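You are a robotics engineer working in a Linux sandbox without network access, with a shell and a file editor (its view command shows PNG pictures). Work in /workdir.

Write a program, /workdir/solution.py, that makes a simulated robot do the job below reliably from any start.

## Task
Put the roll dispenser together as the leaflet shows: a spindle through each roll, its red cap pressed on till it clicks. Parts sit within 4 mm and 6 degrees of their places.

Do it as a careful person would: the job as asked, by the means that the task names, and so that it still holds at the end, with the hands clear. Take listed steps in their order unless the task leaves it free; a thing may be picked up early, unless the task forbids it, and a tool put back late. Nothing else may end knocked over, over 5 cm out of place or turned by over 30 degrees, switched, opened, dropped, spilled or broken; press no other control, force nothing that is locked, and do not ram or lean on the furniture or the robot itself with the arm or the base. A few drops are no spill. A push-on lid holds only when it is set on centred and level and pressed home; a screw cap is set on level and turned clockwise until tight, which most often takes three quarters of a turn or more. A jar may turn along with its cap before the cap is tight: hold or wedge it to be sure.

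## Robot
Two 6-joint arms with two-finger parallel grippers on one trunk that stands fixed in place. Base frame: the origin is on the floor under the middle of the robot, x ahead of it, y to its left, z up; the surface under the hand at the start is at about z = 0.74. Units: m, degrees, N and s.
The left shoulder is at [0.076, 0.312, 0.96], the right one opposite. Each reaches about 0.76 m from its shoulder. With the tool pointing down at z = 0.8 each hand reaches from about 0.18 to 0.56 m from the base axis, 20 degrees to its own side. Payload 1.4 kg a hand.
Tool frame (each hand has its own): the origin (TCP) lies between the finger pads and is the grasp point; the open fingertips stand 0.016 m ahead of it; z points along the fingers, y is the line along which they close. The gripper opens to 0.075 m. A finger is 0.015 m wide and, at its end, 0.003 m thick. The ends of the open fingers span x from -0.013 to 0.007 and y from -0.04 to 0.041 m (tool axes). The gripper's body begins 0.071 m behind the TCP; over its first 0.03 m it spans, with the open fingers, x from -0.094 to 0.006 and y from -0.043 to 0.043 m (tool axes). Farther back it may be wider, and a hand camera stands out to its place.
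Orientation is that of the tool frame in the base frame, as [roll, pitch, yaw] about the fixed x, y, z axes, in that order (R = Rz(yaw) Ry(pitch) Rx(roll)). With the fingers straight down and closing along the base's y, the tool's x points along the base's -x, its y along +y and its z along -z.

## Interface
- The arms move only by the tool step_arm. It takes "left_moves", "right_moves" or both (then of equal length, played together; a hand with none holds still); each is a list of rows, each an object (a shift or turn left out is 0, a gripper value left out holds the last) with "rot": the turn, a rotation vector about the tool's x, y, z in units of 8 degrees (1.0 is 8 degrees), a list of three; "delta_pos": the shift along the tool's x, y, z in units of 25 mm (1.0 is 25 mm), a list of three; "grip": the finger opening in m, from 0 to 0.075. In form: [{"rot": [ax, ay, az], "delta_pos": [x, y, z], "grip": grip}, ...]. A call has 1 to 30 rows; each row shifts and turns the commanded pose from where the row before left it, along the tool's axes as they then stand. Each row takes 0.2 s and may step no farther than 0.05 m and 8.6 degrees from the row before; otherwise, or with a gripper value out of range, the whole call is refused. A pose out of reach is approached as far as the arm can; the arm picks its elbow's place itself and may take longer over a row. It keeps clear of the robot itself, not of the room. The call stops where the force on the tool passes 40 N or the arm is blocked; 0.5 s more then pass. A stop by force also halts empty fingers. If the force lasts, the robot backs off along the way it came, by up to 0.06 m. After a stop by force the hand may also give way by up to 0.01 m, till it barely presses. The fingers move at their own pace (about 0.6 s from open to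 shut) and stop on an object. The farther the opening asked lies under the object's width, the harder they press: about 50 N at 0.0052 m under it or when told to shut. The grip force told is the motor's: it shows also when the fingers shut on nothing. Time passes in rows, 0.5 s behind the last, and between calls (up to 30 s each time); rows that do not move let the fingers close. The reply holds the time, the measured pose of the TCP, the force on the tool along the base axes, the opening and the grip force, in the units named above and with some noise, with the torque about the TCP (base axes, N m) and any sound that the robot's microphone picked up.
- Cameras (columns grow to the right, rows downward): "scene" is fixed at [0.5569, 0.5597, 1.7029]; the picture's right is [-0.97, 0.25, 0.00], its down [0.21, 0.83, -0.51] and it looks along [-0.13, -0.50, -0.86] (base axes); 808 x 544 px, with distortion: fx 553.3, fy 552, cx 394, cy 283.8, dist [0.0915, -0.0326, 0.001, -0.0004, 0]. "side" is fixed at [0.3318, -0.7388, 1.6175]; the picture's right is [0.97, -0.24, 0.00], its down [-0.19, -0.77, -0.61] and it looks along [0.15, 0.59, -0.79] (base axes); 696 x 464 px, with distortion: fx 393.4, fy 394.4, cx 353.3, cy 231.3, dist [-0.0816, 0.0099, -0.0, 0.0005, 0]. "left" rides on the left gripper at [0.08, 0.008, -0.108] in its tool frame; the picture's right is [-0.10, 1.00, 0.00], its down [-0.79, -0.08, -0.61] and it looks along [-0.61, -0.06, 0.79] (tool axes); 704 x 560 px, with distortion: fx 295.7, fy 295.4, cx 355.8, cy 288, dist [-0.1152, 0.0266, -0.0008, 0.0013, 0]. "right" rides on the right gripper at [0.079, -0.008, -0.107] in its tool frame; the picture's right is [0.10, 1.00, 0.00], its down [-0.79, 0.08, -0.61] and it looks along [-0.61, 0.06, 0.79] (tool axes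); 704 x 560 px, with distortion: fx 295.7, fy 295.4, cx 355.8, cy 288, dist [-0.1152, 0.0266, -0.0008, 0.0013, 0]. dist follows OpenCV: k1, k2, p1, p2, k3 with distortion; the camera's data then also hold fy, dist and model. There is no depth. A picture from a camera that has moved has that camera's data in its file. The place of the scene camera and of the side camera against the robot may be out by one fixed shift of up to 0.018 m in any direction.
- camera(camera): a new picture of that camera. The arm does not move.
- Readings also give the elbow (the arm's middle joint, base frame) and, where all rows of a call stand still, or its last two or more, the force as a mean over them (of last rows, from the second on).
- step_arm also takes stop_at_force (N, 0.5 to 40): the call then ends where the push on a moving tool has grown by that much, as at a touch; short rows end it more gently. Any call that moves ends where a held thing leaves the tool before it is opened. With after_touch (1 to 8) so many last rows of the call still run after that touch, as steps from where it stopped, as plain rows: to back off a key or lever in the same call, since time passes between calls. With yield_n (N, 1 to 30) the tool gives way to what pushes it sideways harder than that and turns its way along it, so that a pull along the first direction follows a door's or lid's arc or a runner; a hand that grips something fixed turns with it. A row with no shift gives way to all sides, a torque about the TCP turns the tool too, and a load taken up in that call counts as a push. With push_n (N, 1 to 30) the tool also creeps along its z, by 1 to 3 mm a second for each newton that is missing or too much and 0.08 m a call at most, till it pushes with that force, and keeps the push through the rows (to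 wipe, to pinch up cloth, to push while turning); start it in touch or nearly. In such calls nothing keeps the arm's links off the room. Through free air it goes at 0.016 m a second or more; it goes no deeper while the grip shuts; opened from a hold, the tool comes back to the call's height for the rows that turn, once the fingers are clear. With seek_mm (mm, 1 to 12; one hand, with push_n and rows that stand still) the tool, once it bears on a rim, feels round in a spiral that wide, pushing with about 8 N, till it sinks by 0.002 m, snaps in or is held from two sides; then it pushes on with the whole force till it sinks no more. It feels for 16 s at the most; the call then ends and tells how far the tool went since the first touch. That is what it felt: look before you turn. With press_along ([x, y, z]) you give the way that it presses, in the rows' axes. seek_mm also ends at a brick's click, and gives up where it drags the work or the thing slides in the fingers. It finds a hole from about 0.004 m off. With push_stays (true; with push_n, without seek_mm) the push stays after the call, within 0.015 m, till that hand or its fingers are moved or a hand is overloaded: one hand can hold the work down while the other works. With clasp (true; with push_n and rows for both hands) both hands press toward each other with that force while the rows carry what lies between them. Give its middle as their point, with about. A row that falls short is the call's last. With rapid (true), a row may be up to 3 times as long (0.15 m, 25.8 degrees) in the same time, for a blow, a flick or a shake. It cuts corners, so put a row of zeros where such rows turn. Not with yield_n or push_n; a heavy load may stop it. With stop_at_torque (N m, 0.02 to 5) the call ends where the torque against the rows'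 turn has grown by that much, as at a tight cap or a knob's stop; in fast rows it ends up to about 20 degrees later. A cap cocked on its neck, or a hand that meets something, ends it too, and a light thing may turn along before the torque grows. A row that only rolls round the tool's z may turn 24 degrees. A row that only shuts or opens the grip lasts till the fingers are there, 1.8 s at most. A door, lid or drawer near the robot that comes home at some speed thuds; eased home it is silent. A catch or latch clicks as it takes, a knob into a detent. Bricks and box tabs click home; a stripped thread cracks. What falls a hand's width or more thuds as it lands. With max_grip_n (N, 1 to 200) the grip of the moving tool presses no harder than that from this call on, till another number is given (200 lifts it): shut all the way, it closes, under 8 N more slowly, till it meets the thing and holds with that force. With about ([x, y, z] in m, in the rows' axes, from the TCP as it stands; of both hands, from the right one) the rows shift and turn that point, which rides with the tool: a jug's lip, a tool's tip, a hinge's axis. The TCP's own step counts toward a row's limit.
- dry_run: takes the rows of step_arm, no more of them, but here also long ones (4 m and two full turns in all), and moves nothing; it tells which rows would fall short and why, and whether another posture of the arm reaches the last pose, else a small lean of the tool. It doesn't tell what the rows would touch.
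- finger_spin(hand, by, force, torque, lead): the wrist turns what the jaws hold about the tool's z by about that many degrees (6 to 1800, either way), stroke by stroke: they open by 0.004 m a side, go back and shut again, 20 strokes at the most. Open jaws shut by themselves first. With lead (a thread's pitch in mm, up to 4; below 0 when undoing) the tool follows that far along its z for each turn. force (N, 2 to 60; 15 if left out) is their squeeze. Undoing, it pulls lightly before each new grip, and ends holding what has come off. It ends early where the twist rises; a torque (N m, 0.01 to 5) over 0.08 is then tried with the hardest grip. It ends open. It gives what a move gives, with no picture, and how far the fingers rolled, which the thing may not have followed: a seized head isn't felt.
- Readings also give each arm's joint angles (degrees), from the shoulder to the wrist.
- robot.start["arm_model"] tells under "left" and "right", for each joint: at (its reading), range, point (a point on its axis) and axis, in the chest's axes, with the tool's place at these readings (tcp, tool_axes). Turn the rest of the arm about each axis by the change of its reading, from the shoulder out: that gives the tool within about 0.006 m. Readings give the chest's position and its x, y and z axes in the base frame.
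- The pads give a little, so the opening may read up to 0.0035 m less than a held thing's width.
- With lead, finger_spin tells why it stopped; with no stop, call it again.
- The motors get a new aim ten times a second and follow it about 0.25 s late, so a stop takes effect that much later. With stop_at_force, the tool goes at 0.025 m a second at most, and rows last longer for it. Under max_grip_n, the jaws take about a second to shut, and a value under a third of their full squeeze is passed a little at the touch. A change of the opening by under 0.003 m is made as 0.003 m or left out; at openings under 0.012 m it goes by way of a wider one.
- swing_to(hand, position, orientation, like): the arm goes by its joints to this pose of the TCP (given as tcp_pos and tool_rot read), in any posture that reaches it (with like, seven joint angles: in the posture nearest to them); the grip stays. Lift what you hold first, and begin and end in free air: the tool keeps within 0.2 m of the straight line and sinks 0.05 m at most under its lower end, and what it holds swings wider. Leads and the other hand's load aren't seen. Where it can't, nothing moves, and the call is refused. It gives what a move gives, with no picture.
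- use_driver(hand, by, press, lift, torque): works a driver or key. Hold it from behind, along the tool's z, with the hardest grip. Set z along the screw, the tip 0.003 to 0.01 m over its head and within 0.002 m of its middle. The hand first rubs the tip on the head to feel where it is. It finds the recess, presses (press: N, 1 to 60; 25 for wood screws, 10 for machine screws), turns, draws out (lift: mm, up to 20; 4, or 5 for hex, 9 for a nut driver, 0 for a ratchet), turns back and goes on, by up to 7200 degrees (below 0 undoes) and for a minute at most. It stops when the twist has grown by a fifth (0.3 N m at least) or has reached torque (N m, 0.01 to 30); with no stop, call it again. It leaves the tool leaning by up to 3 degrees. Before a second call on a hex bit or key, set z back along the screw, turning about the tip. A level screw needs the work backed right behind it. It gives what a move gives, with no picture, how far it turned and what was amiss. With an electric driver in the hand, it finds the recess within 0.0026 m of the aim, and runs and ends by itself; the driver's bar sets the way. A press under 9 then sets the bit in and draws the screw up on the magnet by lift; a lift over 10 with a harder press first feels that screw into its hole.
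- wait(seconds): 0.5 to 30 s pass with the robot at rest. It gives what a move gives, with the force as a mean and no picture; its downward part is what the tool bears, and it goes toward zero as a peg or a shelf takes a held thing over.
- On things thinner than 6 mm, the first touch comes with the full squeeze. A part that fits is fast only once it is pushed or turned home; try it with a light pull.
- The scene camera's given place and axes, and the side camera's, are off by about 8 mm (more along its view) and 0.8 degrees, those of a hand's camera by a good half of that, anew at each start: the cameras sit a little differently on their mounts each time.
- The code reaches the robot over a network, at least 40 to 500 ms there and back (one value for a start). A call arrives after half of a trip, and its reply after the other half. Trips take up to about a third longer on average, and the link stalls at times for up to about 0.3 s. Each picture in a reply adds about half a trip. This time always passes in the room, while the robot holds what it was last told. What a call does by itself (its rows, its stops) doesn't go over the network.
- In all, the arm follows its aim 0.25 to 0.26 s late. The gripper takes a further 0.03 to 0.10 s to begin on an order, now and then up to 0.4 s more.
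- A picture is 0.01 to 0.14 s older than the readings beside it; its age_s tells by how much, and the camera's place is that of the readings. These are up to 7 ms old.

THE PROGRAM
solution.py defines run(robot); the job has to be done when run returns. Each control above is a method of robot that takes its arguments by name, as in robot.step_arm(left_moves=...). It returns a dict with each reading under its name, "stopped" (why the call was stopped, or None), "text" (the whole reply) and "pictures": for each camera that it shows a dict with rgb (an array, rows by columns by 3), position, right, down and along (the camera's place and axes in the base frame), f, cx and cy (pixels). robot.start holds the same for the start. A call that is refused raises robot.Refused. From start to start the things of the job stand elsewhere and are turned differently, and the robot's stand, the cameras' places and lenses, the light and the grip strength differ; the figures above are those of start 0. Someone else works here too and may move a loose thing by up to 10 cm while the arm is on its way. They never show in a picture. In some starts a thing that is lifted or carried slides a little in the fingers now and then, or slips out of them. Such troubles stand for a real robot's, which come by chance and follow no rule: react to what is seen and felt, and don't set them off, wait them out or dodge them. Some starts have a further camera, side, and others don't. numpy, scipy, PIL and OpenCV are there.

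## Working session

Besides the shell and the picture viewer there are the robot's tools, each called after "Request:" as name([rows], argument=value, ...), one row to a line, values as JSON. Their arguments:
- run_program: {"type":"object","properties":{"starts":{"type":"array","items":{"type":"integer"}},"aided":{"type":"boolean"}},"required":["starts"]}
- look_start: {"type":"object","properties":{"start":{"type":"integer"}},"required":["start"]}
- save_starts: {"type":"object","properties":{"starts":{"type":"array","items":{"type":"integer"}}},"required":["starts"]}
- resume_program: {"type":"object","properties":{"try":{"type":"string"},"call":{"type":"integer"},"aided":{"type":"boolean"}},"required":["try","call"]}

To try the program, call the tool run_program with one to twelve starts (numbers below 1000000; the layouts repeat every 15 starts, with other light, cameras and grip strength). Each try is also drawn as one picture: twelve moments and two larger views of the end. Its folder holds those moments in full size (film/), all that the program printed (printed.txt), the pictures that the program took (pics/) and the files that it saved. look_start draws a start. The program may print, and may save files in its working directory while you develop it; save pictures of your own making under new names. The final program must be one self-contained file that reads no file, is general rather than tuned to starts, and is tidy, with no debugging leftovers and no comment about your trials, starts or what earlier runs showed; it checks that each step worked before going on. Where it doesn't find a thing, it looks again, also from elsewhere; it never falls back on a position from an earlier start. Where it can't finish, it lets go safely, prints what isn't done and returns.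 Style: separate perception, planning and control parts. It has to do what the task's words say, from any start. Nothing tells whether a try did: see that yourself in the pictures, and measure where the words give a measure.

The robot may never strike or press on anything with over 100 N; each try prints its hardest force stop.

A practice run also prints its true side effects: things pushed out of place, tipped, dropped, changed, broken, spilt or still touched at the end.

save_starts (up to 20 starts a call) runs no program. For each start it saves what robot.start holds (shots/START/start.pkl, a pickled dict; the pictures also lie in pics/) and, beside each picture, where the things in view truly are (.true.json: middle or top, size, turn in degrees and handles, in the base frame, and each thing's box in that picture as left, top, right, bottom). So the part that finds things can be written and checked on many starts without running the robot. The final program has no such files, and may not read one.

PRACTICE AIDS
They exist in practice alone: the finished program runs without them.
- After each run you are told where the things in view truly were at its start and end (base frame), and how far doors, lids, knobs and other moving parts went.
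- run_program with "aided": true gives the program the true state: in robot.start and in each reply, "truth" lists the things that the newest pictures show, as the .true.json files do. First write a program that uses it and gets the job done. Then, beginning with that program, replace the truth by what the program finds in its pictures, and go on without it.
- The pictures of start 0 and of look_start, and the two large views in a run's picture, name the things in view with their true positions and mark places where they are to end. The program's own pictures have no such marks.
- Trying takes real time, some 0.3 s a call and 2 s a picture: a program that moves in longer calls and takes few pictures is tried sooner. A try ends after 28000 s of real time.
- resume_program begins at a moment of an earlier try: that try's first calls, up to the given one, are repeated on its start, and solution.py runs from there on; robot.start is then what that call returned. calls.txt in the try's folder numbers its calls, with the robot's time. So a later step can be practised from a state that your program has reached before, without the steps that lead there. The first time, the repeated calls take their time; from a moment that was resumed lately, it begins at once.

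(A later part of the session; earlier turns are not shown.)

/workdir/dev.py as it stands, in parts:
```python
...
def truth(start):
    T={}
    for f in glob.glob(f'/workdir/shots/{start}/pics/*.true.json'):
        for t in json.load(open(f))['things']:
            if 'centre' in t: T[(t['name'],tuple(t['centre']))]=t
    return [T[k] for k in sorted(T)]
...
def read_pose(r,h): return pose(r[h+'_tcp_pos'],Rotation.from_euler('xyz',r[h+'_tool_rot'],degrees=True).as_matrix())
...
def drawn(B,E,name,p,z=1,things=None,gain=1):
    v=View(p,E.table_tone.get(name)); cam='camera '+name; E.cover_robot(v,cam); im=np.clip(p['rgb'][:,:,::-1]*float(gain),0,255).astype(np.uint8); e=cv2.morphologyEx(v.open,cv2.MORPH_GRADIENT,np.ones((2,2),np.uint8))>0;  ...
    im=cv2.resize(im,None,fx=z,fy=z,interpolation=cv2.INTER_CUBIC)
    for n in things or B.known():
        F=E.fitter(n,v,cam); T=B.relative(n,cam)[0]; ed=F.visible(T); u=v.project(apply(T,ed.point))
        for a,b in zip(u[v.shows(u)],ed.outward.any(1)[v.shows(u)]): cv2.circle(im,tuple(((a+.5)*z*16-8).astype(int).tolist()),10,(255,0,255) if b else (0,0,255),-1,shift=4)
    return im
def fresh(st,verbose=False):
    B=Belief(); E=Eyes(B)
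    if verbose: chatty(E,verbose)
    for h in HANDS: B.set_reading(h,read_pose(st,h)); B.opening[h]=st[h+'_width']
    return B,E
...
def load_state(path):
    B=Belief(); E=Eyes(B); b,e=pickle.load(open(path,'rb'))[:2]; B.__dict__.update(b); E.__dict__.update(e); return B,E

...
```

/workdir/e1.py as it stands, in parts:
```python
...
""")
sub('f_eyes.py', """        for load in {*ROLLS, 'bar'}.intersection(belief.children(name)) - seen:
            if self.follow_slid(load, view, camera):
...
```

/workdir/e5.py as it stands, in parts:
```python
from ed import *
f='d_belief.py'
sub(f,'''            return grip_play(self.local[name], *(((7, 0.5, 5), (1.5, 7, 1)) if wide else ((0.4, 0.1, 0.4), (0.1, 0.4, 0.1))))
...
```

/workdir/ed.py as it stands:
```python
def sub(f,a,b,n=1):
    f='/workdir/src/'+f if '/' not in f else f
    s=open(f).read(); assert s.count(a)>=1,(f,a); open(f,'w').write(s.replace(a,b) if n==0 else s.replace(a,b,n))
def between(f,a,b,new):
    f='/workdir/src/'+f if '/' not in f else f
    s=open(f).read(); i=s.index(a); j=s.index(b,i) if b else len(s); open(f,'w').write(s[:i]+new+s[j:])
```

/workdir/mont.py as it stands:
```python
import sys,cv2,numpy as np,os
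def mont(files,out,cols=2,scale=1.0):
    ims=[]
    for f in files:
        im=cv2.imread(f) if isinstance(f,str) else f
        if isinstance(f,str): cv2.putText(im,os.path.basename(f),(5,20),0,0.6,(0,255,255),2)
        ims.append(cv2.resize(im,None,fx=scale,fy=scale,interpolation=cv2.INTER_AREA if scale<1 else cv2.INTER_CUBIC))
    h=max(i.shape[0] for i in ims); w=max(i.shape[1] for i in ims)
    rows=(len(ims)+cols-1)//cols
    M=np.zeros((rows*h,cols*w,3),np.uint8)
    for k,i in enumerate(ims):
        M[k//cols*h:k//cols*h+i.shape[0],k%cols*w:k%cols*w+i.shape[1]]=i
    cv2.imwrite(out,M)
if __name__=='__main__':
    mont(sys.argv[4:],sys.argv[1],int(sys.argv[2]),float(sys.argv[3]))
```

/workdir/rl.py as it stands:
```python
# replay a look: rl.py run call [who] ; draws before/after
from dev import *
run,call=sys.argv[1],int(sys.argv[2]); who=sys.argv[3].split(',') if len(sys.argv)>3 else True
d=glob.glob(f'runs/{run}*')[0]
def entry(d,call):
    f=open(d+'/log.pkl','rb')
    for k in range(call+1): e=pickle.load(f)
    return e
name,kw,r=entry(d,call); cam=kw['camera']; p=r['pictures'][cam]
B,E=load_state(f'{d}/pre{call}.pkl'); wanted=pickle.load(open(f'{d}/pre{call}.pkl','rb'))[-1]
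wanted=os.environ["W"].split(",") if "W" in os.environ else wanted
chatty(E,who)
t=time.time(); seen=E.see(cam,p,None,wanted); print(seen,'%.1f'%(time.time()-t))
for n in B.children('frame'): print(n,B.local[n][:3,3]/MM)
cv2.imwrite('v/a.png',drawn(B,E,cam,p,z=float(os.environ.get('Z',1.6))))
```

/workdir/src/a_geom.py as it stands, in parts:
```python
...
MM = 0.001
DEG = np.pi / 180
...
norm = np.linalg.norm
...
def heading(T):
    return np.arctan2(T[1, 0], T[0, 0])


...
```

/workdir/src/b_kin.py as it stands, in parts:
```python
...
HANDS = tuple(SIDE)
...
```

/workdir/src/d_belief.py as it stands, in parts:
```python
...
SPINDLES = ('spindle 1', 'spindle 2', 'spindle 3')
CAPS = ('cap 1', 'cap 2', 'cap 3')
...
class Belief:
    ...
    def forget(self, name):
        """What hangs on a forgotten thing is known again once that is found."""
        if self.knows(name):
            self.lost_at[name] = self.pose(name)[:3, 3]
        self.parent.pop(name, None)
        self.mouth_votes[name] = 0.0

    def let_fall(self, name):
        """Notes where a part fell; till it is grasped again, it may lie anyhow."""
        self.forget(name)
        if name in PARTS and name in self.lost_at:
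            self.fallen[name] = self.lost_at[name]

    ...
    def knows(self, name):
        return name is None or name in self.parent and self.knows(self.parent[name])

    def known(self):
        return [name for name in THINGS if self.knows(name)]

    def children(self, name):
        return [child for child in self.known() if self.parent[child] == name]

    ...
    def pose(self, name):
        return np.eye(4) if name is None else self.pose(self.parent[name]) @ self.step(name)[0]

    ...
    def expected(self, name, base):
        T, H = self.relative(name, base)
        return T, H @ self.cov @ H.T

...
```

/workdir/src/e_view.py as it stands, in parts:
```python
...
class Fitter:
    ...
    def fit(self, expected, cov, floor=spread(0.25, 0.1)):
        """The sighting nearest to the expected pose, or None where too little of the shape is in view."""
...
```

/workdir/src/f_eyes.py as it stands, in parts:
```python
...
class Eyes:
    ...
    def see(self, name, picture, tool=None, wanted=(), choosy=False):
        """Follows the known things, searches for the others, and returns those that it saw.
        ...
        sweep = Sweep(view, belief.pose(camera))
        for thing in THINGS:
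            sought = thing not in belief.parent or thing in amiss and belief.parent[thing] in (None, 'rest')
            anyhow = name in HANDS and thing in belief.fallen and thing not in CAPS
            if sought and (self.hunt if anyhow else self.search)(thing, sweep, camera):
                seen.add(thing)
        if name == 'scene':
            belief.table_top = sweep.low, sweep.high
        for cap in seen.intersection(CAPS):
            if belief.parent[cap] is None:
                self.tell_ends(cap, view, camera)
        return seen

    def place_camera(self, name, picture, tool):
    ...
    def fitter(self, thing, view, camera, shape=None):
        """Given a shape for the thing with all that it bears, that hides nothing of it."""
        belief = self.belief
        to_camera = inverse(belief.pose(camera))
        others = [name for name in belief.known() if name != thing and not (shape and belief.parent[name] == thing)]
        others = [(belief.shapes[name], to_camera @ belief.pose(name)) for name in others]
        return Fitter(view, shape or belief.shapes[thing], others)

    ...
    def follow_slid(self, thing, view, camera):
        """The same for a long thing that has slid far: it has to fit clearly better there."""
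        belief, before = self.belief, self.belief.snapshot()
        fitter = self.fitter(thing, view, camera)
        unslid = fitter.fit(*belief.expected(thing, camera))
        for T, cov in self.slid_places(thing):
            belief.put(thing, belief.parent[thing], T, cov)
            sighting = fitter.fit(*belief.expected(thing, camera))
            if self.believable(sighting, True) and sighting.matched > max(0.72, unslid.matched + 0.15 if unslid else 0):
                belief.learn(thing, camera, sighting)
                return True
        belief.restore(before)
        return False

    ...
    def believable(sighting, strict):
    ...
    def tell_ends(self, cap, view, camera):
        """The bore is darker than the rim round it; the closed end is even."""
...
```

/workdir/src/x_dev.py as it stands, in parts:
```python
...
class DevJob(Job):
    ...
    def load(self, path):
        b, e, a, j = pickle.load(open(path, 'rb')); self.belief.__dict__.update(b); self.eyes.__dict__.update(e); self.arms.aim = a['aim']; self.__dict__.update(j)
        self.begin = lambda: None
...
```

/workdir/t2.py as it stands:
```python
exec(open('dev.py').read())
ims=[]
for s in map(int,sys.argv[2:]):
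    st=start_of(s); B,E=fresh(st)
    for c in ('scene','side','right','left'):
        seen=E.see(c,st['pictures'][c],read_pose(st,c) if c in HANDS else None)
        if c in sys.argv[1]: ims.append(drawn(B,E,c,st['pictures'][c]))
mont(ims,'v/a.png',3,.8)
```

```bash
cd /workdir; python3 rl.py 034_start117 200 "spindle 2"; cp v/a.png v/b.png;  python3 rl.py 034_start119 144 "spindle 1,spindle 2,spindle 3"; cp v/a.png v/c.png; python3 rl.py 034_start111 210 "spindle 1,spindle 2,spindle 3"; cp v/a.png v/d.png;  python3 rl.py 034_start111 351 "spindle 1,spindle 2,spindle 3"; cp v/a.png v/e.png; python3 mont.py v/a.png 2 0.7 v/b.png v/c.png v/d.png v/e.png
```

```text
    spindle 2 right sd1.7 43 m0.40 c0.46 e-1 sh0.21 surp 11.1 [418.27  60.2  778.86] -71
    spindle 2 right sd10.5 71 m0.55 c0.98 e18 sh0.33 surp 255.6 [424.86  37.67 776.26] -70
    spindle 2 right sd1.7 43 m0.42 c0.46 e1 sh0.21 surp 10.2 [418.59  60.4  778.81] -71
    spindle 2 right sd10.5 67 m0.54 c0.96 e15 sh0.31 surp 285.1 [428.1   38.2  780.22] -71
    spindle 2 right sd1.6 43 m0.40 c0.46 e-1 sh0.21 surp 11.0 [418.31  60.14 779.02] -71
    spindle 2 right sd10.1 58 m0.66 c0.99 e25 sh0.29 surp 17.3 [426.02  35.54 776.66] -70
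    spindle 2 right sd10.1 70 m0.54 c0.98 e18 sh0.33 surp 6.9 [425.22  37.78 776.77] -70
    spindle 2 right sd10.1 58 m0.66 c0.99 e24 sh0.29 surp 5.4 [426.04  35.54 776.64] -70
    spindle 2 right sd10.1 58 m0.60 c0.99 e20 sh0.29 surp 8.0 [426.62  35.73 776.51] -71
    spindle 2 right sd10.1 58 m0.66 c0.99 e24 sh0.29 surp 25.4 [426.03  35.52 776.57] -70
    spindle 2 right sd10.1 121 m0.22 c0.36 e-31 sh0.56 surp 6.5 [453.96 -37.72 777.09] -71
    spindle 2 right sd10.1 120 m0.25 c0.36 e-25 sh0.55 surp 9.6 [455.45 -37.36 777.03] -71
{'frame', 'brown roll', 'spindle 1', 'rest', 'green roll', 'leaflet'} 7.4
green roll [-0.99 77.38 35.55]
white roll [ 1.27 17.13 35.35]
brown roll [  0.23 -44.31  35.03]
spindle 2 [ 12.54 -43.84  36.79]
spindle 3 [ 4.  16.  35.5]
    spindle 1 right sd3.0 39 m0.33 c0.28 e-4 sh0.18 surp 13.2 [ 394.32 -173.89  776.14] -107
    spindle 2 right sd1.4 221 m0.87 c0.92 e170 sh1.00 surp 1.4 [ 472.36 -498.91  761.52] -59
    spindle 3 right sd1.2 218 m0.79 c0.93 e143 sh1.00 surp 2.2 [ 524.31 -468.42  760.97] -59
    spindle 1 right sd10.8 78 m0.67 c0.91 e35 sh0.36 surp 312.0 [ 379.06 -216.13  777.44] -109
    spindle 1 right sd4.2 63 m0.32 c0.65 e-7 sh0.29 surp 25.9 [ 383.91 -199.72  777.02] -109
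    spindle 2 right sd2.2 216 m0.86 c0.92 e164 sh0.98 surp 1.4 [ 472.49 -498.8   761.6 ] -59
    spindle 3 right sd1.3 218 m0.81 c0.93 e148 sh1.00 surp 1.8 [ 524.29 -468.53  761.04] -59
    spindle 1 right sd11.2 69 m0.71 c0.90 e35 sh0.32 surp 81.0 [ 378.57 -215.98  777.56] -109
    spindle 1 right sd2.9 33 m0.30 c0.36 e-5 sh0.15 surp 12.0 [ 395.79 -170.47  775.77] -107
    spindle 1 right sd10.1 81 m0.70 c0.93 e40 sh0.37 surp 28.7 [ 378.71 -216.23  776.99] -109
    spindle 1 right sd10.1 81 m0.68 c0.94 e37 sh0.37 surp 12.9 [ 378.79 -216.32  776.95] -109
    spindle 1 right sd10.1 81 m0.68 c0.94 e37 sh0.37 surp 4.2 [ 378.6  -216.29  776.91] -109
    spindle 1 right sd10.1 81 m0.68 c0.94 e37 sh0.37 surp 4.1 [ 378.67 -216.43  776.83] -109
    spindle 1 right sd10.1 80 m0.69 c0.94 e37 sh0.37 surp 11.6 [ 378.69 -216.52  776.76] -109
    spindle 1 right sd10.1 81 m0.69 c0.94 e38 sh0.37 surp 27.0 [ 378.63 -216.63  776.67] -109
    spindle 1 right sd10.1 127 m0.20 c0.46 e-41 sh0.58 surp 3.1 [ 356.42 -282.39  776.38] -109
{'spindle 3', 'green roll', 'brown roll', 'spindle 2', 'rest', 'bar', 'frame'} 9.8
green roll [-0.49 75.36 35.46]
white roll [ 1.01 15.14 35.56]
brown roll [ -1.56 -43.44  34.98]
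spindle 1 [ 4.  16.  35.5]
    spindle 1 right sd2.0 50 m0.28 c0.69 e-12 sh0.29 surp 4.2 [309.6  204.01 777.07] -77
    spindle 2 right sd3.0 50 m0.42 c0.90 e-4 sh0.38 surp 1.2 [366.53 222.48 775.99] -77
    spindle 3 right sd2.1 24 m0.83 c0.83 e14 sh0.11 surp 3.0 [ 543.49 -108.13  761.16] -83
    spindle 1 right sd10.6 66 m0.82 c0.95 e45 sh0.35 surp 189.1 [314.41 174.03 777.39] -76
    spindle 2 right sd10.8 52 m0.71 c0.97 e17 sh0.36 surp 18.6 [367.35 210.   776.75] -77
    spindle 1 right sd2.0 51 m0.39 c0.75 e-5 sh0.29 surp 2.4 [309.37 201.87 776.53] -77
    spindle 2 right sd3.0 50 m0.38 c0.90 e-6 sh0.38 surp 0.8 [366.15 221.9  775.94] -76
    spindle 3 right sd3.8 24 m0.88 c0.83 e15 sh0.11 surp 0.9 [ 542.99 -108.56  760.54] -83
    spindle 1 right sd10.6 67 m0.82 c0.95 e45 sh0.35 surp 185.4 [314.49 173.96 777.41] -76
    spindle 2 right sd10.8 53 m0.74 c0.97 e18 sh0.36 surp 16.0 [367.35 209.72 776.71] -77
    spindle 2 right sd2.9 50 m0.42 c0.89 e-4 sh0.38 surp 1.0 [365.61 221.93 775.9 ] -77
    spindle 2 right sd10.1 53 m0.70 c0.97 e16 sh0.38 surp 6.3 [367.61 209.82 776.37] -77
    spindle 2 right sd10.1 53 m0.70 c0.97 e16 sh0.38 surp 3.0 [367.71 209.42 776.44] -77
    spindle 2 right sd10.1 53 m0.66 c0.97 e13 sh0.38 surp 7.8 [367.79 209.18 776.48] -77
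    spindle 2 right sd10.1 53 m0.68 c0.97 e15 sh0.38 surp 20.2 [367.87 208.94 776.52] -77
    spindle 2 right sd10.1 53 m0.68 c0.97 e15 sh0.38 surp 40.2 [367.95 208.69 776.56] -77
    spindle 2 right sd10.1 60 m0.28 c0.86 e-15 sh0.38 surp 49.7 [370.64 197.49 776.32] -77
    spindle 2 right sd10.1 128 m0.09 c0.36 e-61 sh0.60 surp 2.1 [391.42 107.43 776.53] -77
{'frame', 'spindle 3', 'cap 1', 'leaflet', 'brown roll', 'green roll', 'white roll'} 10.5
green roll [ 0.37 75.29 34.64]
white roll [ 0.94 16.8  34.98]
brown roll [ -0.25 -44.54  34.57]
spindle 1 [  9.94 -43.77  36.45]
spindle 2 [ 4.  16.  35.5]
    spindle 1 right sd1.6 49 m0.69 c0.97 e22 sh0.26 surp 10.4 [306.45 211.44 771.86] -78
    spindle 2 right sd1.2 39 m0.44 c0.95 e-0 sh0.35 surp 11.6 [365.94 228.   772.49] -78
    spindle 3 right sd1.5 49 m0.71 c0.97 e26 sh0.37 surp 7.1 [423.81 235.2  776.61] -77
    spindle 2 right sd10.4 None   
    spindle 1 right sd1.7 49 m0.67 c0.97 e20 sh0.26 surp 9.6 [306.96 210.81 771.78] -78
    spindle 2 right sd1.3 39 m0.26 c0.90 e-11 sh0.39 surp 1.7 [366.47 228.42 773.62] -77
    spindle 3 right sd1.5 49 m0.65 c0.97 e21 sh0.37 surp 6.4 [424.3  235.36 776.45] -77
    spindle 2 right sd10.5 None   
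    spindle 2 right sd1.1 38 m0.45 c0.95 e1 sh0.33 surp 11.2 [366.1  228.23 772.52] -78
    spindle 2 right sd10.1 None   
    spindle 2 right sd10.1 None   
    spindle 2 right sd10.1 61 m0.18 c0.91 e-21 sh0.51 surp 3.3 [372.62 198.98 774.41] -78
    spindle 2 right sd10.1 57 m0.33 c0.90 e-8 sh0.46 surp 10.8 [372.57 201.19 773.57] -78
    spindle 2 right sd10.1 58 m0.33 c0.90 e-9 sh0.46 surp 26.9 [372.64 200.86 773.68] -78
    spindle 2 right sd10.1 81 m0.01 c0.28 e-48 sh0.56 surp 0.1 [390.39 129.53 773.99] -77
    spindle 2 right sd10.1 116 m0.03 c0.42 e-66 sh0.66 surp 5.3 [389.59 126.02 774.6 ] -78
{'cap 1', 'spindle 1', 'brown roll', 'green roll', 'frame', 'spindle 3'} 9.6
green roll [ 0.99 75.12 34.83]
white roll [-0.65 16.57 35.47]
brown roll [  0.04 -45.32  35.11]
spindle 1 [  2.02 -44.05  31.6 ]
spindle 2 [-1.32 17.76 33.66]
spindle 3 [ 4.75 75.47 35.87]
cap 2 [-127.     75.56   35.51]
```

View /workdir/v/a.png

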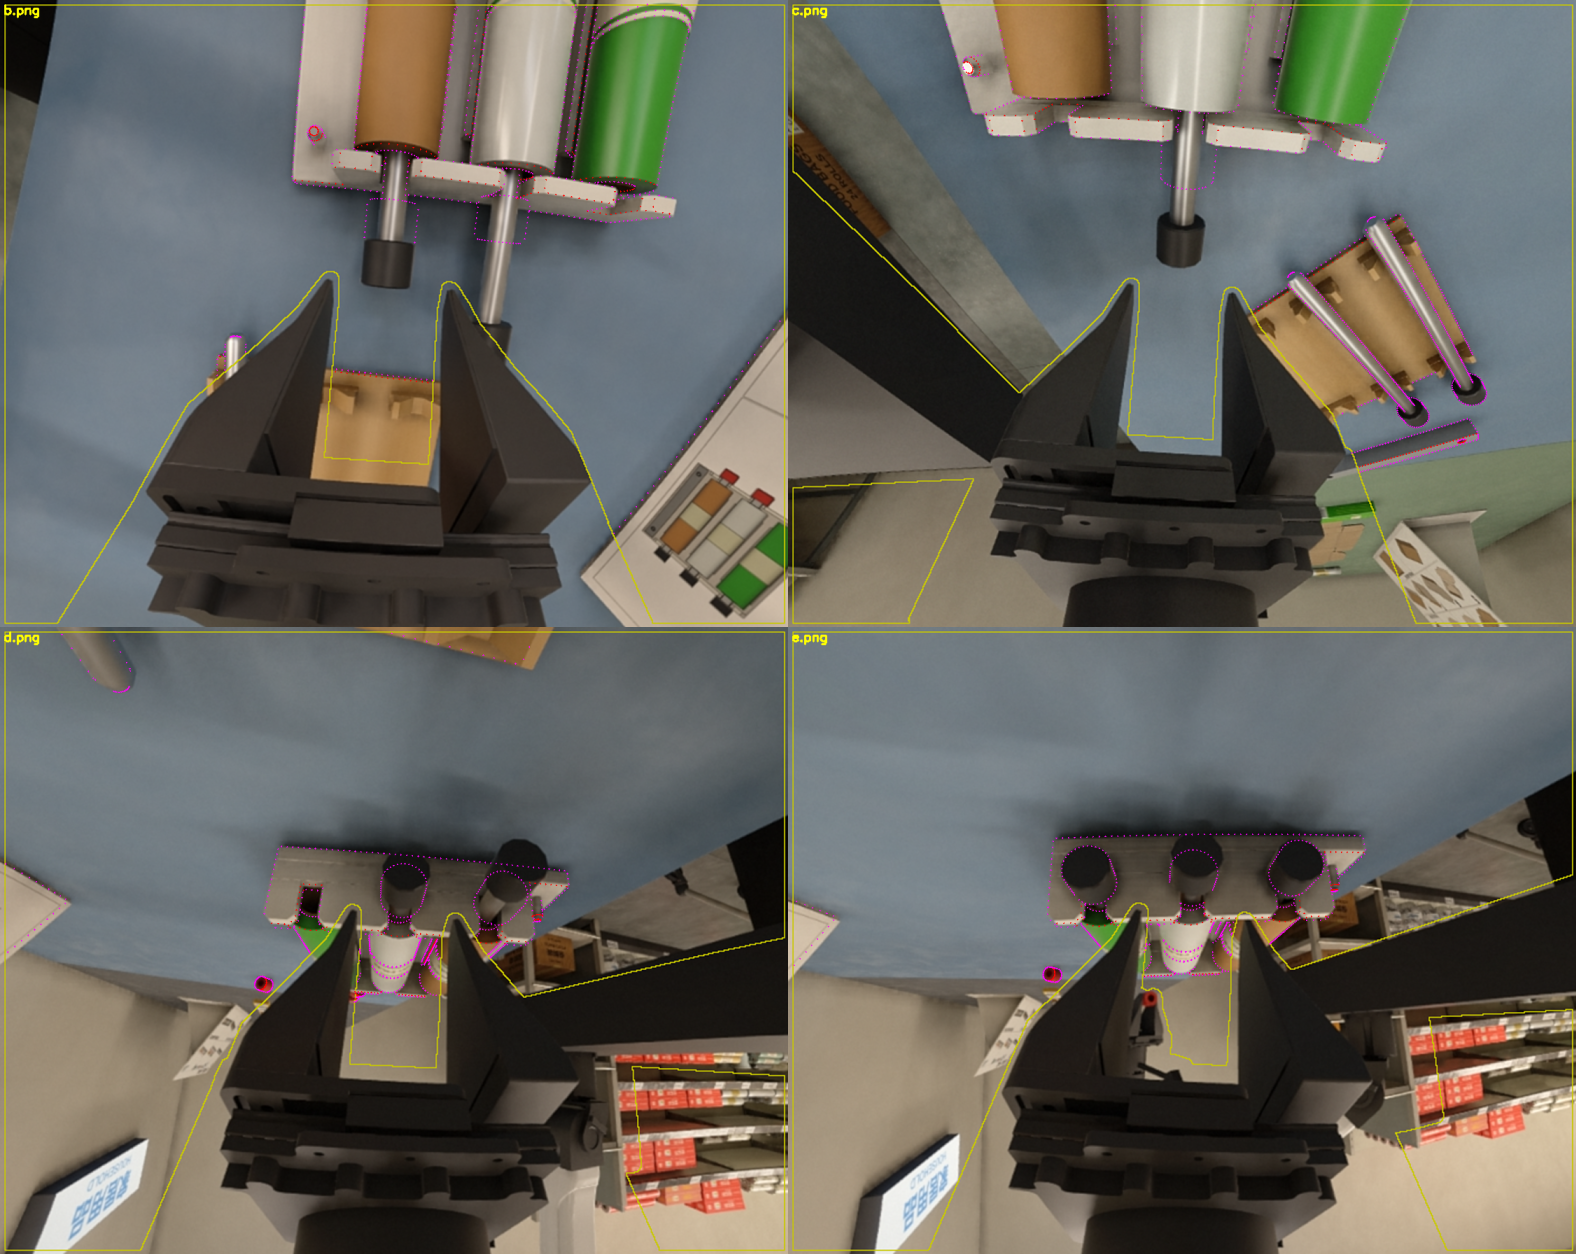

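```bash
cd /workdir; cat > e8.py <<'EOF'
from ed import *
sub('f_eyes.py','''        unslid = fitter.fit(*belief.expected(thing, camera))
        for T, cov''','''        unslid, in_a_roll = fitter.fit(*belief.expected(thing, camera)), thing in SPINDLES
        least = max(0.6 if in_a_roll else 0.72, unslid.matched + 0.15 if unslid else 0)
        for T, cov''')
sub('f_eyes.py','''            if self.believable(sighting, True) and sighting.matched > max(0.72, unslid.matched + 0.15 if unslid else 0):
''','''            if self.believable(sighting, not in_a_roll) and sighting.matched > least:
''')
EOF
python3 e8.py; for a in "034_start117 200" "034_start119 144" "034_start111 210" "034_start111 228" "034_start117 185"; do python3 rl.py $a "none" 2>&1 | grep -v roll; done; cat t24.py; grep -n "MISSED', 'spindle" runs/0[12]*/trace.txt | cut -c1-110 | wc -l; grep -n "MISSED', 'spindle" runs/0[12]*/trace.txt | sed 's/ [0-9.]*s .*\[/ [/' | cut -c1-130 | head -70
```

```text
spindle 2 [ 34.84 -44.98  36.51]
spindle 3 [ 4.  16.  35.5]
spindle 1 [50.42 15.96 35.73]
spindle 1 [  9.94 -43.77  36.46]
spindle 2 [15.83 15.56 35.31]
spindle 1 [ 36.71 -43.84  36.14]
spindle 2 [-1.62 16.32 34.87]
Traceback (most recent call last):
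  File "/workdir/rl.py", line 9, in <module>
    name,kw,r=entry(d,call); cam=kw['camera']; p=r['pictures'][cam]
                                 ~~^^^^^^^^^^
KeyError: 'camera'
# replays a sample of looks with the present code and compares the seen sets and errors with the trace
from dev import *
import re,resource
tot=0;t0=time.time()
for run in sys.argv[2:]:
    d=glob.glob(f'runs/{run}*')[0]; old={}
    for l in open(d+'/trace.txt'):
        m=re.match(r'(\d+) LOOK \w+ by \w+ [\d.]+s (.*)',l)
        if m: old[int(m[1])]=set(re.findall(r'(\w+):[-\d(]',m[2]))
    f=open(d+'/log.pkl','rb'); k=-1; n=0
    while 1:
        try: name,kw,r=pickle.load(f); k+=1
        except Exception: break
        if k not in old: continue
        n+=1
        if n%int(sys.argv[1]): continue
        B,E=load_state(f'{d}/pre{k}.pkl'); wanted=pickle.load(open(f'{d}/pre{k}.pkl','rb'))[-1]; before={x:B.pose(x) for x in B.known()}
        t=time.time(); seen=E.see(kw['camera'],r['pictures'][kw['camera']],None,wanted); tot+=1
        sh=lambda n:n.replace('spindle ','s').replace(' roll','').replace('ap ','')
        new={sh(x) for x in seen if x!='leaflet'}; lost=[x for x in before if not B.knows(x)]
        moved=['%s %.0f'%(sh(x),norm(B.pose(x)[:3,3]-T[:3,3])/MM) for x,T in before.items() if B.knows(x) and x!='leaflet' and k>20 and norm(B.pose(x)[:3,3]-T[:3,3])>5*MM]
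        if new!=old[k] or lost or moved: print(run,k,kw['camera'],'+',new-old[k] or '','-',old[k]-new or '','lost',lost or '',moved or '','%.1fs'%(time.time()-t))
print(tot,'looks',(time.time()-t0)/tot,'rss MB',resource.getrusage(0).ru_maxrss/1000)
81
runs/010_start13/trace.txt:371:335 LOOK right by approach ['MISSED', 'spindle 2']
runs/010_start7/trace.txt:210:198 LOOK right by approach ['MISSED', 'spindle 1']
runs/010_start7/trace.txt:252:231 LOOK right by approach ['MISSED', 'spindle 2']
runs/010_start7/trace.txt:301:275 LOOK right by approach ['MISSED', 'spindle 3']
runs/010_start7/trace.txt:302:276 LOOK scene by find ['MISSED', 'spindle 3']
runs/011_start15/trace.txt:152:145 LOOK right by confirm ['MISSED', 'spindle 2']
runs/011_start15/trace.txt:153:146 LOOK scene by find ['MISSED', 'spindle 2']
runs/011_start15/trace.txt:154:147 LOOK side by find ['MISSED', 'spindle 2']
runs/011_start15/trace.txt:157:150 LOOK right by look_at ['MISSED', 'spindle 2']
runs/011_start18/trace.txt:119:113 LOOK right by confirm ['MISSED', 'spindle 3']
runs/011_start20/trace.txt:237:227 LOOK right by confirm ['MISSED', 'spindle 1']
runs/011_start20/trace.txt:238:228 LOOK scene by find ['LOST', 'cap 2']
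runs/012_start30/trace.txt:301:288 LOOK right by approach ['MISSED', 'spindle 3']
runs/012_start35/trace.txt:321:299 LOOK right by approach ['MISSED', 'spindle 1']
runs/012_start35/trace.txt:322:300 LOOK scene by find ['MISSED', 'spindle 1']
runs/012_start35/trace.txt:323:301 LOOK side by find ['MISSED', 'spindle 1']
runs/015_start38/trace.txt:238:227 LOOK right by confirm ['MISSED', 'spindle 3']
runs/015_start42/trace.txt:265:254 LOOK right by confirm ['MISSED', 'spindle 1']
runs/016_start45/trace.txt:194:169 LOOK right by look_at ['MISSED', 'spindle 3']
runs/016_start47/trace.txt:117:98 LOOK right by approach ['LOST', 'spindle 3']
runs/016_start47/trace.txt:118:99 LOOK scene by find ['MISSED', 'spindle 3']
runs/016_start47/trace.txt:138:115 LOOK right by look_at ['MISSED', 'spindle 3']
runs/016_start51/trace.txt:176:156 LOOK right by look_at ['MISSED', 'spindle 2']
runs/016_start52/trace.txt:189:162 LOOK right by look_at ['MISSED', 'spindle 3']
runs/016_start54/trace.txt:190:162 LOOK right by look_at ['MISSED', 'spindle 3']
runs/016_start58/trace.txt:102:90 LOOK right by approach ['MISSED', 'spindle 1']
runs/016_start58/trace.txt:121:105 LOOK right by look_at ['MISSED', 'spindle 1']
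runs/016_start58/trace.txt:149:128 LOOK right by look_at ['MISSED', 'spindle 2']
runs/016_start58/trace.txt:169:143 LOOK right by look_at ['MISSED', 'spindle 3']
runs/018_start68/trace.txt:160:151 LOOK right by confirm ['MISSED', 'spindle 1']
runs/018_start68/trace.txt:220:209 LOOK right by confirm ['MISSED', 'spindle 3']
runs/018_start68/trace.txt:231:219 LOOK right by approach ['MISSED', 'spindle 3']
runs/018_start68/trace.txt:232:220 LOOK scene by <genexpr> ['MISSED', 'spindle 3']
runs/019_start78/trace.txt:139:128 LOOK right by look_at ['MISSED', 'spindle 3']
runs/019_start78/trace.txt:141:130 LOOK right by look_at ['MISSED', 'spindle 3']
runs/019_start78/trace.txt:143:132 LOOK right by look_at ['MISSED', 'spindle 3']
runs/019_start78/trace.txt:166:153 LOOK right by look_at ['MISSED', 'spindle 3']
runs/019_start78/trace.txt:168:155 LOOK right by look_at ['MISSED', 'spindle 3']
runs/019_start78/trace.txt:170:157 LOOK right by look_at ['MISSED', 'spindle 3']
runs/019_start78/trace.txt:193:178 LOOK right by look_at ['MISSED', 'spindle 3']
runs/019_start78/trace.txt:195:180 LOOK right by look_at ['MISSED', 'spindle 3']
runs/019_start78/trace.txt:197:182 LOOK right by look_at ['MISSED', 'spindle 3']
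runs/019_start78/trace.txt:220:203 LOOK right by look_at ['MISSED', 'spindle 3']
runs/019_start78/trace.txt:222:205 LOOK right by look_at ['MISSED', 'spindle 3']
runs/019_start78/trace.txt:224:207 LOOK right by look_at ['MISSED', 'spindle 3']
runs/019_start78/trace.txt:247:228 LOOK right by look_at ['MISSED', 'spindle 3']
runs/019_start78/trace.txt:249:230 LOOK right by look_at ['MISSED', 'spindle 3']
runs/019_start78/trace.txt:251:232 LOOK right by look_at ['MISSED', 'spindle 3']
runs/019_start78/trace.txt:274:253 LOOK right by look_at ['MISSED', 'spindle 3']
runs/019_start78/trace.txt:276:255 LOOK right by look_at ['MISSED', 'spindle 3']
runs/019_start78/trace.txt:278:257 LOOK right by look_at ['MISSED', 'spindle 3']
runs/019_start86/trace.txt:294:274 LOOK right by approach ['MISSED', 'spindle 3']
runs/020_start80/trace.txt:670:548 LOOK right by approach ['MISSED', 'spindle 3']
runs/020_start80/trace.txt:671:549 LOOK scene by <genexpr> ['MISSED', 'spindle 3']
runs/020_start80/trace.txt:867:691 LOOK right by approach ['MISSED', 'spindle 3']
runs/020_start80/trace.txt:868:692 LOOK scene by <genexpr> ['MISSED', 'spindle 3']
runs/020_start80/trace.txt:869:693 LOOK side by <genexpr> ['MISSED', 'spindle 3']
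runs/020_start80/trace.txt:878:700 LOOK right by approach ['MISSED', 'spindle 3']
runs/020_start80/trace.txt:879:701 LOOK scene by <genexpr> ['MISSED', 'spindle 3']
runs/020_start80/trace.txt:890:712 LOOK right by confirm ['MISSED', 'spindle 3']
runs/020_start80/trace.txt:891:713 LOOK scene by <genexpr> ['MISSED', 'spindle 3']
runs/020_start80/trace.txt:989:808 LOOK right by confirm ['MISSED', 'spindle 3']
runs/020_start80/trace.txt:990:809 LOOK scene by <genexpr> ['MISSED', 'spindle 3']
runs/020_start81/trace.txt:267:254 LOOK right by confirm ['MISSED', 'spindle 1']
runs/020_start81/trace.txt:268:255 LOOK scene by <genexpr> ['MISSED', 'spindle 1']
runs/020_start81/trace.txt:269:256 LOOK side by <genexpr> ['MISSED', 'spindle 1']
runs/020_start81/trace.txt:365:338 LOOK right by approach ['MISSED', 'spindle 1']
runs/020_start81/trace.txt:366:339 LOOK scene by <genexpr> ['MISSED', 'spindle 1']
runs/020_start81/trace.txt:367:340 LOOK side by <genexpr> ['MISSED', 'spindle 1']
runs/020_start81/trace.txt:369:342 LOOK right by look_at ['MISSED', 'spindle 1']
```

```bash
cd /workdir; cat > t90.py <<'EOF'
from dev import *
import re
for d in sorted(glob.glob('runs/01[5-9]*')+glob.glob('runs/02*')):
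    if not os.path.exists(d+'/trace.txt') or not os.path.exists(d+'/log.pkl'): continue
    ks={int(m[1]):m[2] for l in open(d+'/trace.txt') if (m:=re.match(r"(\d+) LOOK .*MISSED', '(spindle \d)",l))}
    ks={k:n for k,n in ks.items() if load_state(f'{d}/pre{k}.pkl')[0].parent.get(n)=='frame'}
    if not ks: continue
    f=open(d+'/log.pkl','rb'); k=-1
    while k<max(ks):
        name,kw,r=pickle.load(f); k+=1
        if k in ks:
            B,E=load_state(f'{d}/pre{k}.pkl'); n=ks[k]; x=B.local[n][:3,3]/MM
            seen=E.see(kw['camera'],r['pictures'][kw['camera']],None,[n])
            print(d[5:],k,kw['camera'],n,x.round(1),'->',n in seen,(B.local[n][:3,3]/MM).round(1),flush=True)
EOF
time python3 t90.py
```

```text
015_start38 227 right spindle 3 [ 2.  76.  35.5] -> False [ 2.  76.  35.5]
015_start42 254 right spindle 1 [ 3.4 76.  35.5] -> False [ 3.4 76.  35.5]
018_start68 151 right spindle 1 [  2.  -44.   35.5] -> False [  2.  -44.   35.5]
018_start68 209 right spindle 3 [ 2.  76.  35.5] -> False [ 2.  76.  35.5]
018_start68 219 right spindle 3 [-1.9 74.2 35.5] -> False [-1.9 74.3 35.5]
018_start68 220 scene spindle 3 [-1.9 74.3 35.5] -> False [-1.8 74.3 35.5]
019_start86 274 right spindle 3 [  4.3 -44.   35.5] -> False [  4.2 -43.9  35.5]
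020_start80 548 right spindle 3 [  5.8 -44.5  36.7] -> False [  5.8 -44.4  36.7]
020_start80 549 scene spindle 3 [  5.8 -44.4  36.7] -> False [  5.8 -44.4  36.7]
020_start80 691 right spindle 3 [ 12.8 -43.3  39. ] -> True [  6.1 -42.2  39.5]
020_start80 692 scene spindle 3 [ 12.8 -43.3  39.1] -> False [ 12.8 -43.3  39.1]
020_start80 693 side spindle 3 [ 12.8 -43.3  39.1] -> True [  5.1 -43.5  38.9]
020_start80 700 right spindle 3 [ 12.2 -43.2  39.5] -> False [ 12.2 -43.2  39.5]
020_start80 701 scene spindle 3 [ 12.2 -43.2  39.5] -> False [ 12.2 -43.2  39.5]
020_start80 712 right spindle 3 [  7.4 -44.   35.5] -> False [  7.4 -44.   35.5]
020_start80 713 scene spindle 3 [  7.4 -44.   35.5] -> False [  7.4 -44.   35.5]
020_start80 808 right spindle 3 [  4.3 -44.   35.5] -> True [  5.3 -44.4  36.2]
020_start80 809 scene spindle 3 [  4.3 -44.   35.5] -> False [  4.3 -44.   35.5]
020_start81 254 right spindle 1 [  2.  -44.   35.5] -> False [  2.  -44.   35.5]
020_start81 255 scene spindle 1 [  2.  -44.   35.5] -> False [  2.  -44.   35.5]
020_start81 256 side spindle 1 [  2.  -44.   35.5] -> False [  2.  -44.   35.5]
020_start81 338 right spindle 1 [  4.4 -43.4  36.6] -> True [  8.  -43.5  36.9]
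020_start81 339 scene spindle 1 [  4.4 -43.4  36.5] -> False [  4.4 -43.4  36.5]
020_start81 340 side spindle 1 [  4.4 -43.4  36.5] -> False [  4.4 -43.4  36.5]
020_start81 342 right spindle 1 [  4.4 -43.4  36.5] -> False [  4.3 -43.4  36.5]
020_start81 344 right spindle 1 [  4.3 -43.4  36.5] -> False [  4.3 -43.4  36.5]
025_start95 111 right spindle 2 [ 8.  15.6 34.6] -> False [ 8.4 15.6 34.6]
028_start96 141 right spindle 2 [  2.  -44.   35.5] -> False [  2.  -44.   35.5]
028_start96 142 scene spindle 2 [  2.  -44.   35.5] -> False [  2.  -44.   35.5]
028_start96 175 right spindle 1 [ 2.  16.  35.5] -> False [ 2.  16.  35.5]
028_start96 176 scene spindle 1 [ 2.  16.  35.5] -> False [ 2.  16.  35.5]
028_start96 268 right spindle 1 [ 2.2 16.1 34.2] -> False [ 2.2 16.1 34.2]
028_start96 269 scene spindle 1 [ 2.2 16.1 34.2] -> True [ 7.9 16.  34.1]
028_start96 270 side spindle 1 [ 2.1 16.1 34.2] -> False [ 2.2 16.1 34.2]
028_start96 274 right spindle 1 [ 2.2 16.1 34.2] -> True [ 4.9 15.9 34.5]
028_start96 278 right spindle 1 [ 2.1 16.1 34.2] -> False [ 2.1 16.1 34.2]
real	5m2.398s
user	4m48.371s
sys	0m3.694s
```

```bash
cd /workdir; cat > e8.py <<'EOF'
from ed import *
sub('f_eyes.py','''        unslid, in_a_roll = fitter.fit(*belief.expected(thing, camera)), thing in SPINDLES
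        least = max(0.6 if in_a_roll else 0.72,''','''        unslid, close_up = fitter.fit(*belief.expected(thing, camera)), thing in SPINDLES and belief.parent[camera]
        least = max(0.6 if close_up else 0.72,''')
sub('f_eyes.py','not in_a_roll','not close_up')
EOF
python3 e8.py; grep -n "c1:\|c3:\|cap" runs/034_start119/trace.txt | sed 's/ \(frame\|rest\|green\|white\|brown\|bar\|s[123]\):[^ ]*//g' | head -24 | cut -c1-200; python3 - <<'EOF'
from dev import *
for t in truth(14):
    if t['name']=='end cap': print(t['centre'],t['yaw'])
EOF
```

```text
2:2 LOOK scene by look_from_afar 2.2s c1:13,12,0/168 c3:12,13,-1/0
3:3 LOOK side by look_from_afar 2.0s c1:12,12,0/168 c2:11,10,0/2 c3:11,14,-1/0
7:7 LOOK right by survey 2.2s c1:16,8,0/167 c2:15,7,0/1 c3:15,9,-1/0
9:9 LOOK left by survey 1.7s c1:15,7,0/168 c2:14,8,0/0 c3:14,9,-1/0
12:12 LOOK left by survey 1.4s c1:12,8,0/168 c2:11,8,0/0 c3:12,9,-1/0
14:14 LOOK scene by look_from_afar 1.5s c1:12,8,0/168 c3:11,9,-1/0
15:15 LOOK side by look_from_afar 1.4s c1:12,8,0/168 c2:11,8,0/0 c3:11,9,-1/0
66:61 LOOK left by confirm 1.1s c1:11,7,0/169 c3:9,8,0/0
154:146 LOOK side by <genexpr> 2.7s c1:10,7,0/169 c2:8,7,0/0 c3:8,8,0/0 ['MISSED', 'spindle 1']
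168:160 LOOK right by lay_down 0.7s c1:10,8,0/173 c3:8,8,0/0
173:165 LOOK right by confirm 0.7s c1:12,8,-1/174 c2:10,6,0/0 c3:9,7,0/0
176:168 LOOK left by confirm 0.7s c1:11,7,0/175 c2:10,6,0/0 c3:9,7,0/0
183:175 LOOK left by lay_down 0.5s c1:10,6,0/177 c2:9,6,0/0 c3:9,7,0/0
191:183 LOOK left by confirm 0.7s c2:10,5,0/0 c3:10,6,0/0
197:189 LOOK left by lay_down 0.5s c1:11,5,0/177 c2:10,5,0/0 c3:10,6,0/0
202:194 LOOK left by confirm 0.6s c1:10,5,0/177 c2:9,5,0/0 c3:10,6,0/0
204:196 LOOK left by confirm 0.6s c1:10,5,0/178 c2:9,5,0/0 c3:10,6,0/0
210:202 LOOK left by lay_down 0.6s c2:9,5,0/0 c3:10,6,0/0
220:211 LOOK scene by take_stock 1.9s c1:11,5,-1/178 c3:10,5,0/0
221:212 LOOK side by take_stock 1.6s c1:11,5,-1/178 c2:10,5,0/0 c3:10,5,0/0
231:221 LOOK left by lay_down 0.5s c1:11,5,-1/178 c2:10,5,0/0 c3:10,5,0/0
236:226 LOOK left by confirm 0.6s c1:12,4,-1/178 c2:11,4,0/0 c3:12,5,0/0
239:229 LOOK left by confirm 0.7s c2:11,4,0/0 c3:12,5,0/0
245:235 LOOK left by lay_down 0.5s c1:12,5,-1/178 c2:11,4,0/0 c3:12,5,0/0
[0.397, 0.096, 0.754] -15.0
[0.427, 0.182, 0.754] 27.0
[0.484, 0.297, 0.754] 29.0
```

```bash
cd /workdir; cat > t91.py <<'EOF'
from dev import *
f=open('runs/034_start119/log.pkl','rb'); st=pickle.load(f)[2]
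B,E=fresh(st,CAPS)
for cam in ('scene','side','left','right'):
    if cam in st['pictures']:
        print(cam,E.see(cam,st['pictures'][cam],read_pose(st,cam) if cam in HANDS else None)&set(CAPS))
        print({n:((B.pose(n)[:3,3]/MM).round().tolist(),round(heading(B.pose(n))/DEG)) for n in CAPS if B.knows(n)})
        cv2.imwrite(f'v/{cam}.png',drawn(B,E,cam,st['pictures'][cam],1))
B,E=load_state('runs/034_start119/pre2.pkl'); print({n:((B.pose(n)[:3,3]/MM).round().tolist(),round(heading(B.pose(n))/DEG)) for n in CAPS if B.knows(n)})
EOF
python3 t91.py; python3 rl.py 034_start119 2 "cap 1,cap 2,cap 3"; head -3 runs/034_start119/trace.txt | cut -c1-250
```

```text
    cap 1 scene sd14.5 77 m0.55 c0.99 e21 sh1.00 surp 5.3 [491.24 355.8  738.87] -174
    cap 1 scene sd14.4 74 m0.58 c1.00 e24 sh1.00 surp 2.9 [487.39 346.27 745.85] -175
    cap 1 scene sd14.5 61 m0.80 c1.00 e42 sh1.00 surp 8.3 [491.25 358.36 735.15] -68
    cap 1 scene sd14.5 71 m0.70 c1.00 e37 sh1.00 surp 3.2 [487.29 356.31 739.23] -20
    cap 1 scene sd14.5 93 m0.72 c1.00 e51 sh1.00 surp 8.0 [490.92 355.66 736.38] 105
    cap 2 scene sd14.3 21 m0.71 c0.87 e11 sh0.29 surp 3.3 [488.66 359.31 740.95] 170
    cap 2 scene sd14.3 39 m0.69 c0.99 e20 sh0.50 surp 2.8 [485.64 350.28 747.25] 178
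    cap 2 scene sd14.3 24 m1.00 c1.00 e24 sh0.38 surp 5.8 [490.67 360.65 741.38] -71
    cap 2 scene sd14.3 32 m1.00 c1.00 e32 sh0.48 surp 2.2 [487.64 353.1  746.81] -71
    cap 2 scene sd14.3 13 m0.54 c0.71 e3 sh0.31 surp 3.6 [488.17 364.19 744.73] -29
    cap 2 scene sd14.3 29 m1.00 c1.00 e29 sh0.40 surp 4.8 [486.74 355.77 746.89] -64
    cap 2 scene sd14.3 26 m1.00 c1.00 e26 sh0.29 surp 5.6 [490.95 358.73 741.46] 107
    cap 2 scene sd14.3 30 m1.00 c1.00 e30 sh0.34 surp 3.8 [488.13 351.42 746.76] 108
    cap 2 scene sd14.1 86 m0.74 c0.76 e51 sh1.00 surp 5.2 [430.81 238.36 743.1 ] 124
    cap 2 scene sd14.1 76 m0.57 c0.82 e23 sh1.00 surp 1.8 [430.97 237.94 746.24] -178
    cap 2 scene sd14.0 77 m0.60 c0.78 e26 sh1.00 surp 0.3 [428.38 231.54 751.35] -176
    cap 2 scene sd14.1 75 m0.76 c0.72 e46 sh1.00 surp 6.7 [429.32 236.6  744.97] -56
    cap 2 scene sd14.1 82 m0.49 c0.81 e14 sh1.00 surp 2.1 [429.53 238.33 746.15] 0
    cap 2 scene sd14.0 82 m0.52 c0.81 e18 sh1.00 surp 0.3 [427.21 232.34 751.06] -1
    cap 3 scene sd14.2 24 m0.75 c0.97 e14 sh0.33 surp 2.7 [488.43 360.44 742.77] 167
    cap 3 scene sd14.2 43 m0.67 c0.96 e21 sh0.59 surp 0.6 [485.99 352.17 749.35] 168
    cap 3 scene sd14.2 30 m1.00 c1.00 e30 sh0.45 surp 5.6 [490.43 362.91 742.89] -71
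    cap 3 scene sd14.2 12 m0.75 c0.90 e7 sh0.29 surp 3.8 [488.04 363.52 743.82] -19
    cap 3 scene sd14.2 29 m0.86 c1.00 e23 sh0.38 surp 3.6 [487.43 357.44 747.72] -49
    cap 3 scene sd14.2 30 m1.00 c1.00 e30 sh0.33 surp 5.8 [491.3  362.19 741.88] 109
    cap 3 scene sd14.2 30 m1.00 c1.00 e30 sh0.34 surp 2.0 [487.92 356.84 747.96] 112
scene {'cap 2', 'cap 3', 'cap 1'}
{'cap 1': ([486.0, 353.0, 754.0], 106), 'cap 2': ([428.0, 233.0, 754.0], 124), 'cap 3': ([486.0, 353.0, 754.0], -68)}
side set()
{'cap 1': ([486.0, 353.0, 754.0], 106), 'cap 2': ([428.0, 233.0, 754.0], 124), 'cap 3': ([486.0, 353.0, 754.0], -68)}
    cap 1 left sd4.6 48 m0.73 c1.00 e27 sh0.67 surp 3.3 [501.6  329.55 756.19] 109
    cap 2 left sd5.9 61 m0.79 c1.00 e40 sh1.00 surp 4.5 [447.53 205.98 753.64] 122
    cap 3 left sd3.5 66 m0.76 c1.00 e40 sh0.78 surp 6.0 [504.24 324.11 753.74] -60
left {'cap 2', 'cap 3', 'cap 1'}
{'cap 1': ([493.0, 316.0, 754.0], 107), 'cap 2': ([436.0, 199.0, 754.0], -61), 'cap 3': ([493.0, 317.0, 753.0], -61)}
    cap 2 right sd7.3 50 m0.88 c1.00 e40 sh0.71 surp 3.1 [438.12 206.1  754.3 ] -61
right {'cap 2'}
{'cap 1': ([494.0, 315.0, 754.0], 107), 'cap 2': ([437.0, 198.0, 754.0], -61), 'cap 3': ([494.0, 316.0, 753.0], -61)}
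{'cap 1': ([494.0, 315.0, 754.0], 107), 'cap 2': ([437.0, 198.0, 754.0], -61), 'cap 3': ([494.0, 316.0, 753.0], -61)}
    cap 1 scene sd2.8 73 m0.75 c1.00 e44 sh0.81 surp 4.2 [495.67 310.93 753.42] 107
    cap 3 scene sd2.8 55 m0.93 c1.00 e49 sh0.74 surp 5.0 [495.7  311.89 753.37] -61
{'spindle 3', 'spindle 2', 'rest', 'bar', 'cap 3', 'leaflet', 'frame', 'cap 1', 'spindle 1', 'white roll'} 3.4
  1 t27 park>retire>travel R n4 at[ 271 -418  970] F[ 2 -2  0] w75.0 lead[0 0 0 0 0 0] push0   
2 LOOK scene by look_from_afar 2.2s frame:13,11,0/1 rest:10,6,0/0 white:19,23,0/0 bar:11,5,0/0 s1:9,6,0/0 s2:9,6,0/0 s3:10,6,0/0 c1:13,12,0/168 c3:12,13,-1/0
3 LOOK side by look_from_afar 2.0s frame:11,10,0/1 rest:10,7,0/0 green:10,9,0/0 white:17,22,0/0 brown:11,10,0/0 bar:10,6,0/0 s1:9,7,0/0 s2:9,7,0/0 s3:10,8,0/0 c1:12,12,0/168 c2:11,10,0/2 c3:11,14,-1/0
```

```bash
cd /workdir; cat > e8.py <<'EOF'
from ed import *
sub('f_eyes.py','''        for cap in seen.intersection(CAPS):
            if belief.parent[cap] is None:
                self.tell_ends(cap, view, camera)
        return seen
''','''        belief.forget_doubles()
        seen.intersection_update(belief.known())
        for cap in seen.intersection(CAPS, belief.children(None)):
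            self.tell_ends(cap, view, camera)
        return seen
''')
sub('d_belief.py','''    def let_fall(self, name):''','''    def forget_doubles(self):
        """Two caps that seem to lie at one place are one and the same."""
        places = {name: self.local[name][:3, 3] for name in CAPS if name in self.children(None)}
        for first, second in itertools.combinations(places, 2):
            if norm(places[first] - places[second]) < 0.012:
                self.forget(second)

    def let_fall(self, name):''')
EOF
python3 e8.py; python3 t91.py | grep -v "^    "; cat t2.py | head -0; ls shots | tr '\n' ' '; grep -ln "fresh(" t*.py | tail -8
```

```text
scene {'cap 2', 'cap 1'}
{'cap 1': ([486.0, 353.0, 754.0], 106), 'cap 2': ([428.0, 233.0, 754.0], 124)}
side set()
{'cap 1': ([486.0, 353.0, 754.0], 106), 'cap 2': ([428.0, 233.0, 754.0], 124)}
left {'cap 3', 'cap 2', 'cap 1'}
{'cap 1': ([493.0, 316.0, 753.0], 107), 'cap 2': ([436.0, 198.0, 754.0], -61), 'cap 3': ([406.0, 111.0, 754.0], -104)}
right {'cap 3', 'cap 2'}
{'cap 1': ([492.0, 317.0, 753.0], 107), 'cap 2': ([435.0, 199.0, 754.0], -61), 'cap 3': ([406.0, 112.0, 754.0], -104)}
{'cap 1': ([494.0, 315.0, 754.0], 107), 'cap 2': ([437.0, 198.0, 754.0], -61), 'cap 3': ([494.0, 316.0, 753.0], -61)}
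0 1 10 11 12 13 14 2 3 4 5 6 7 8 9 t1.py
t2.py
t25.py
t3.py
t63.py
t7.py
t91.py
```

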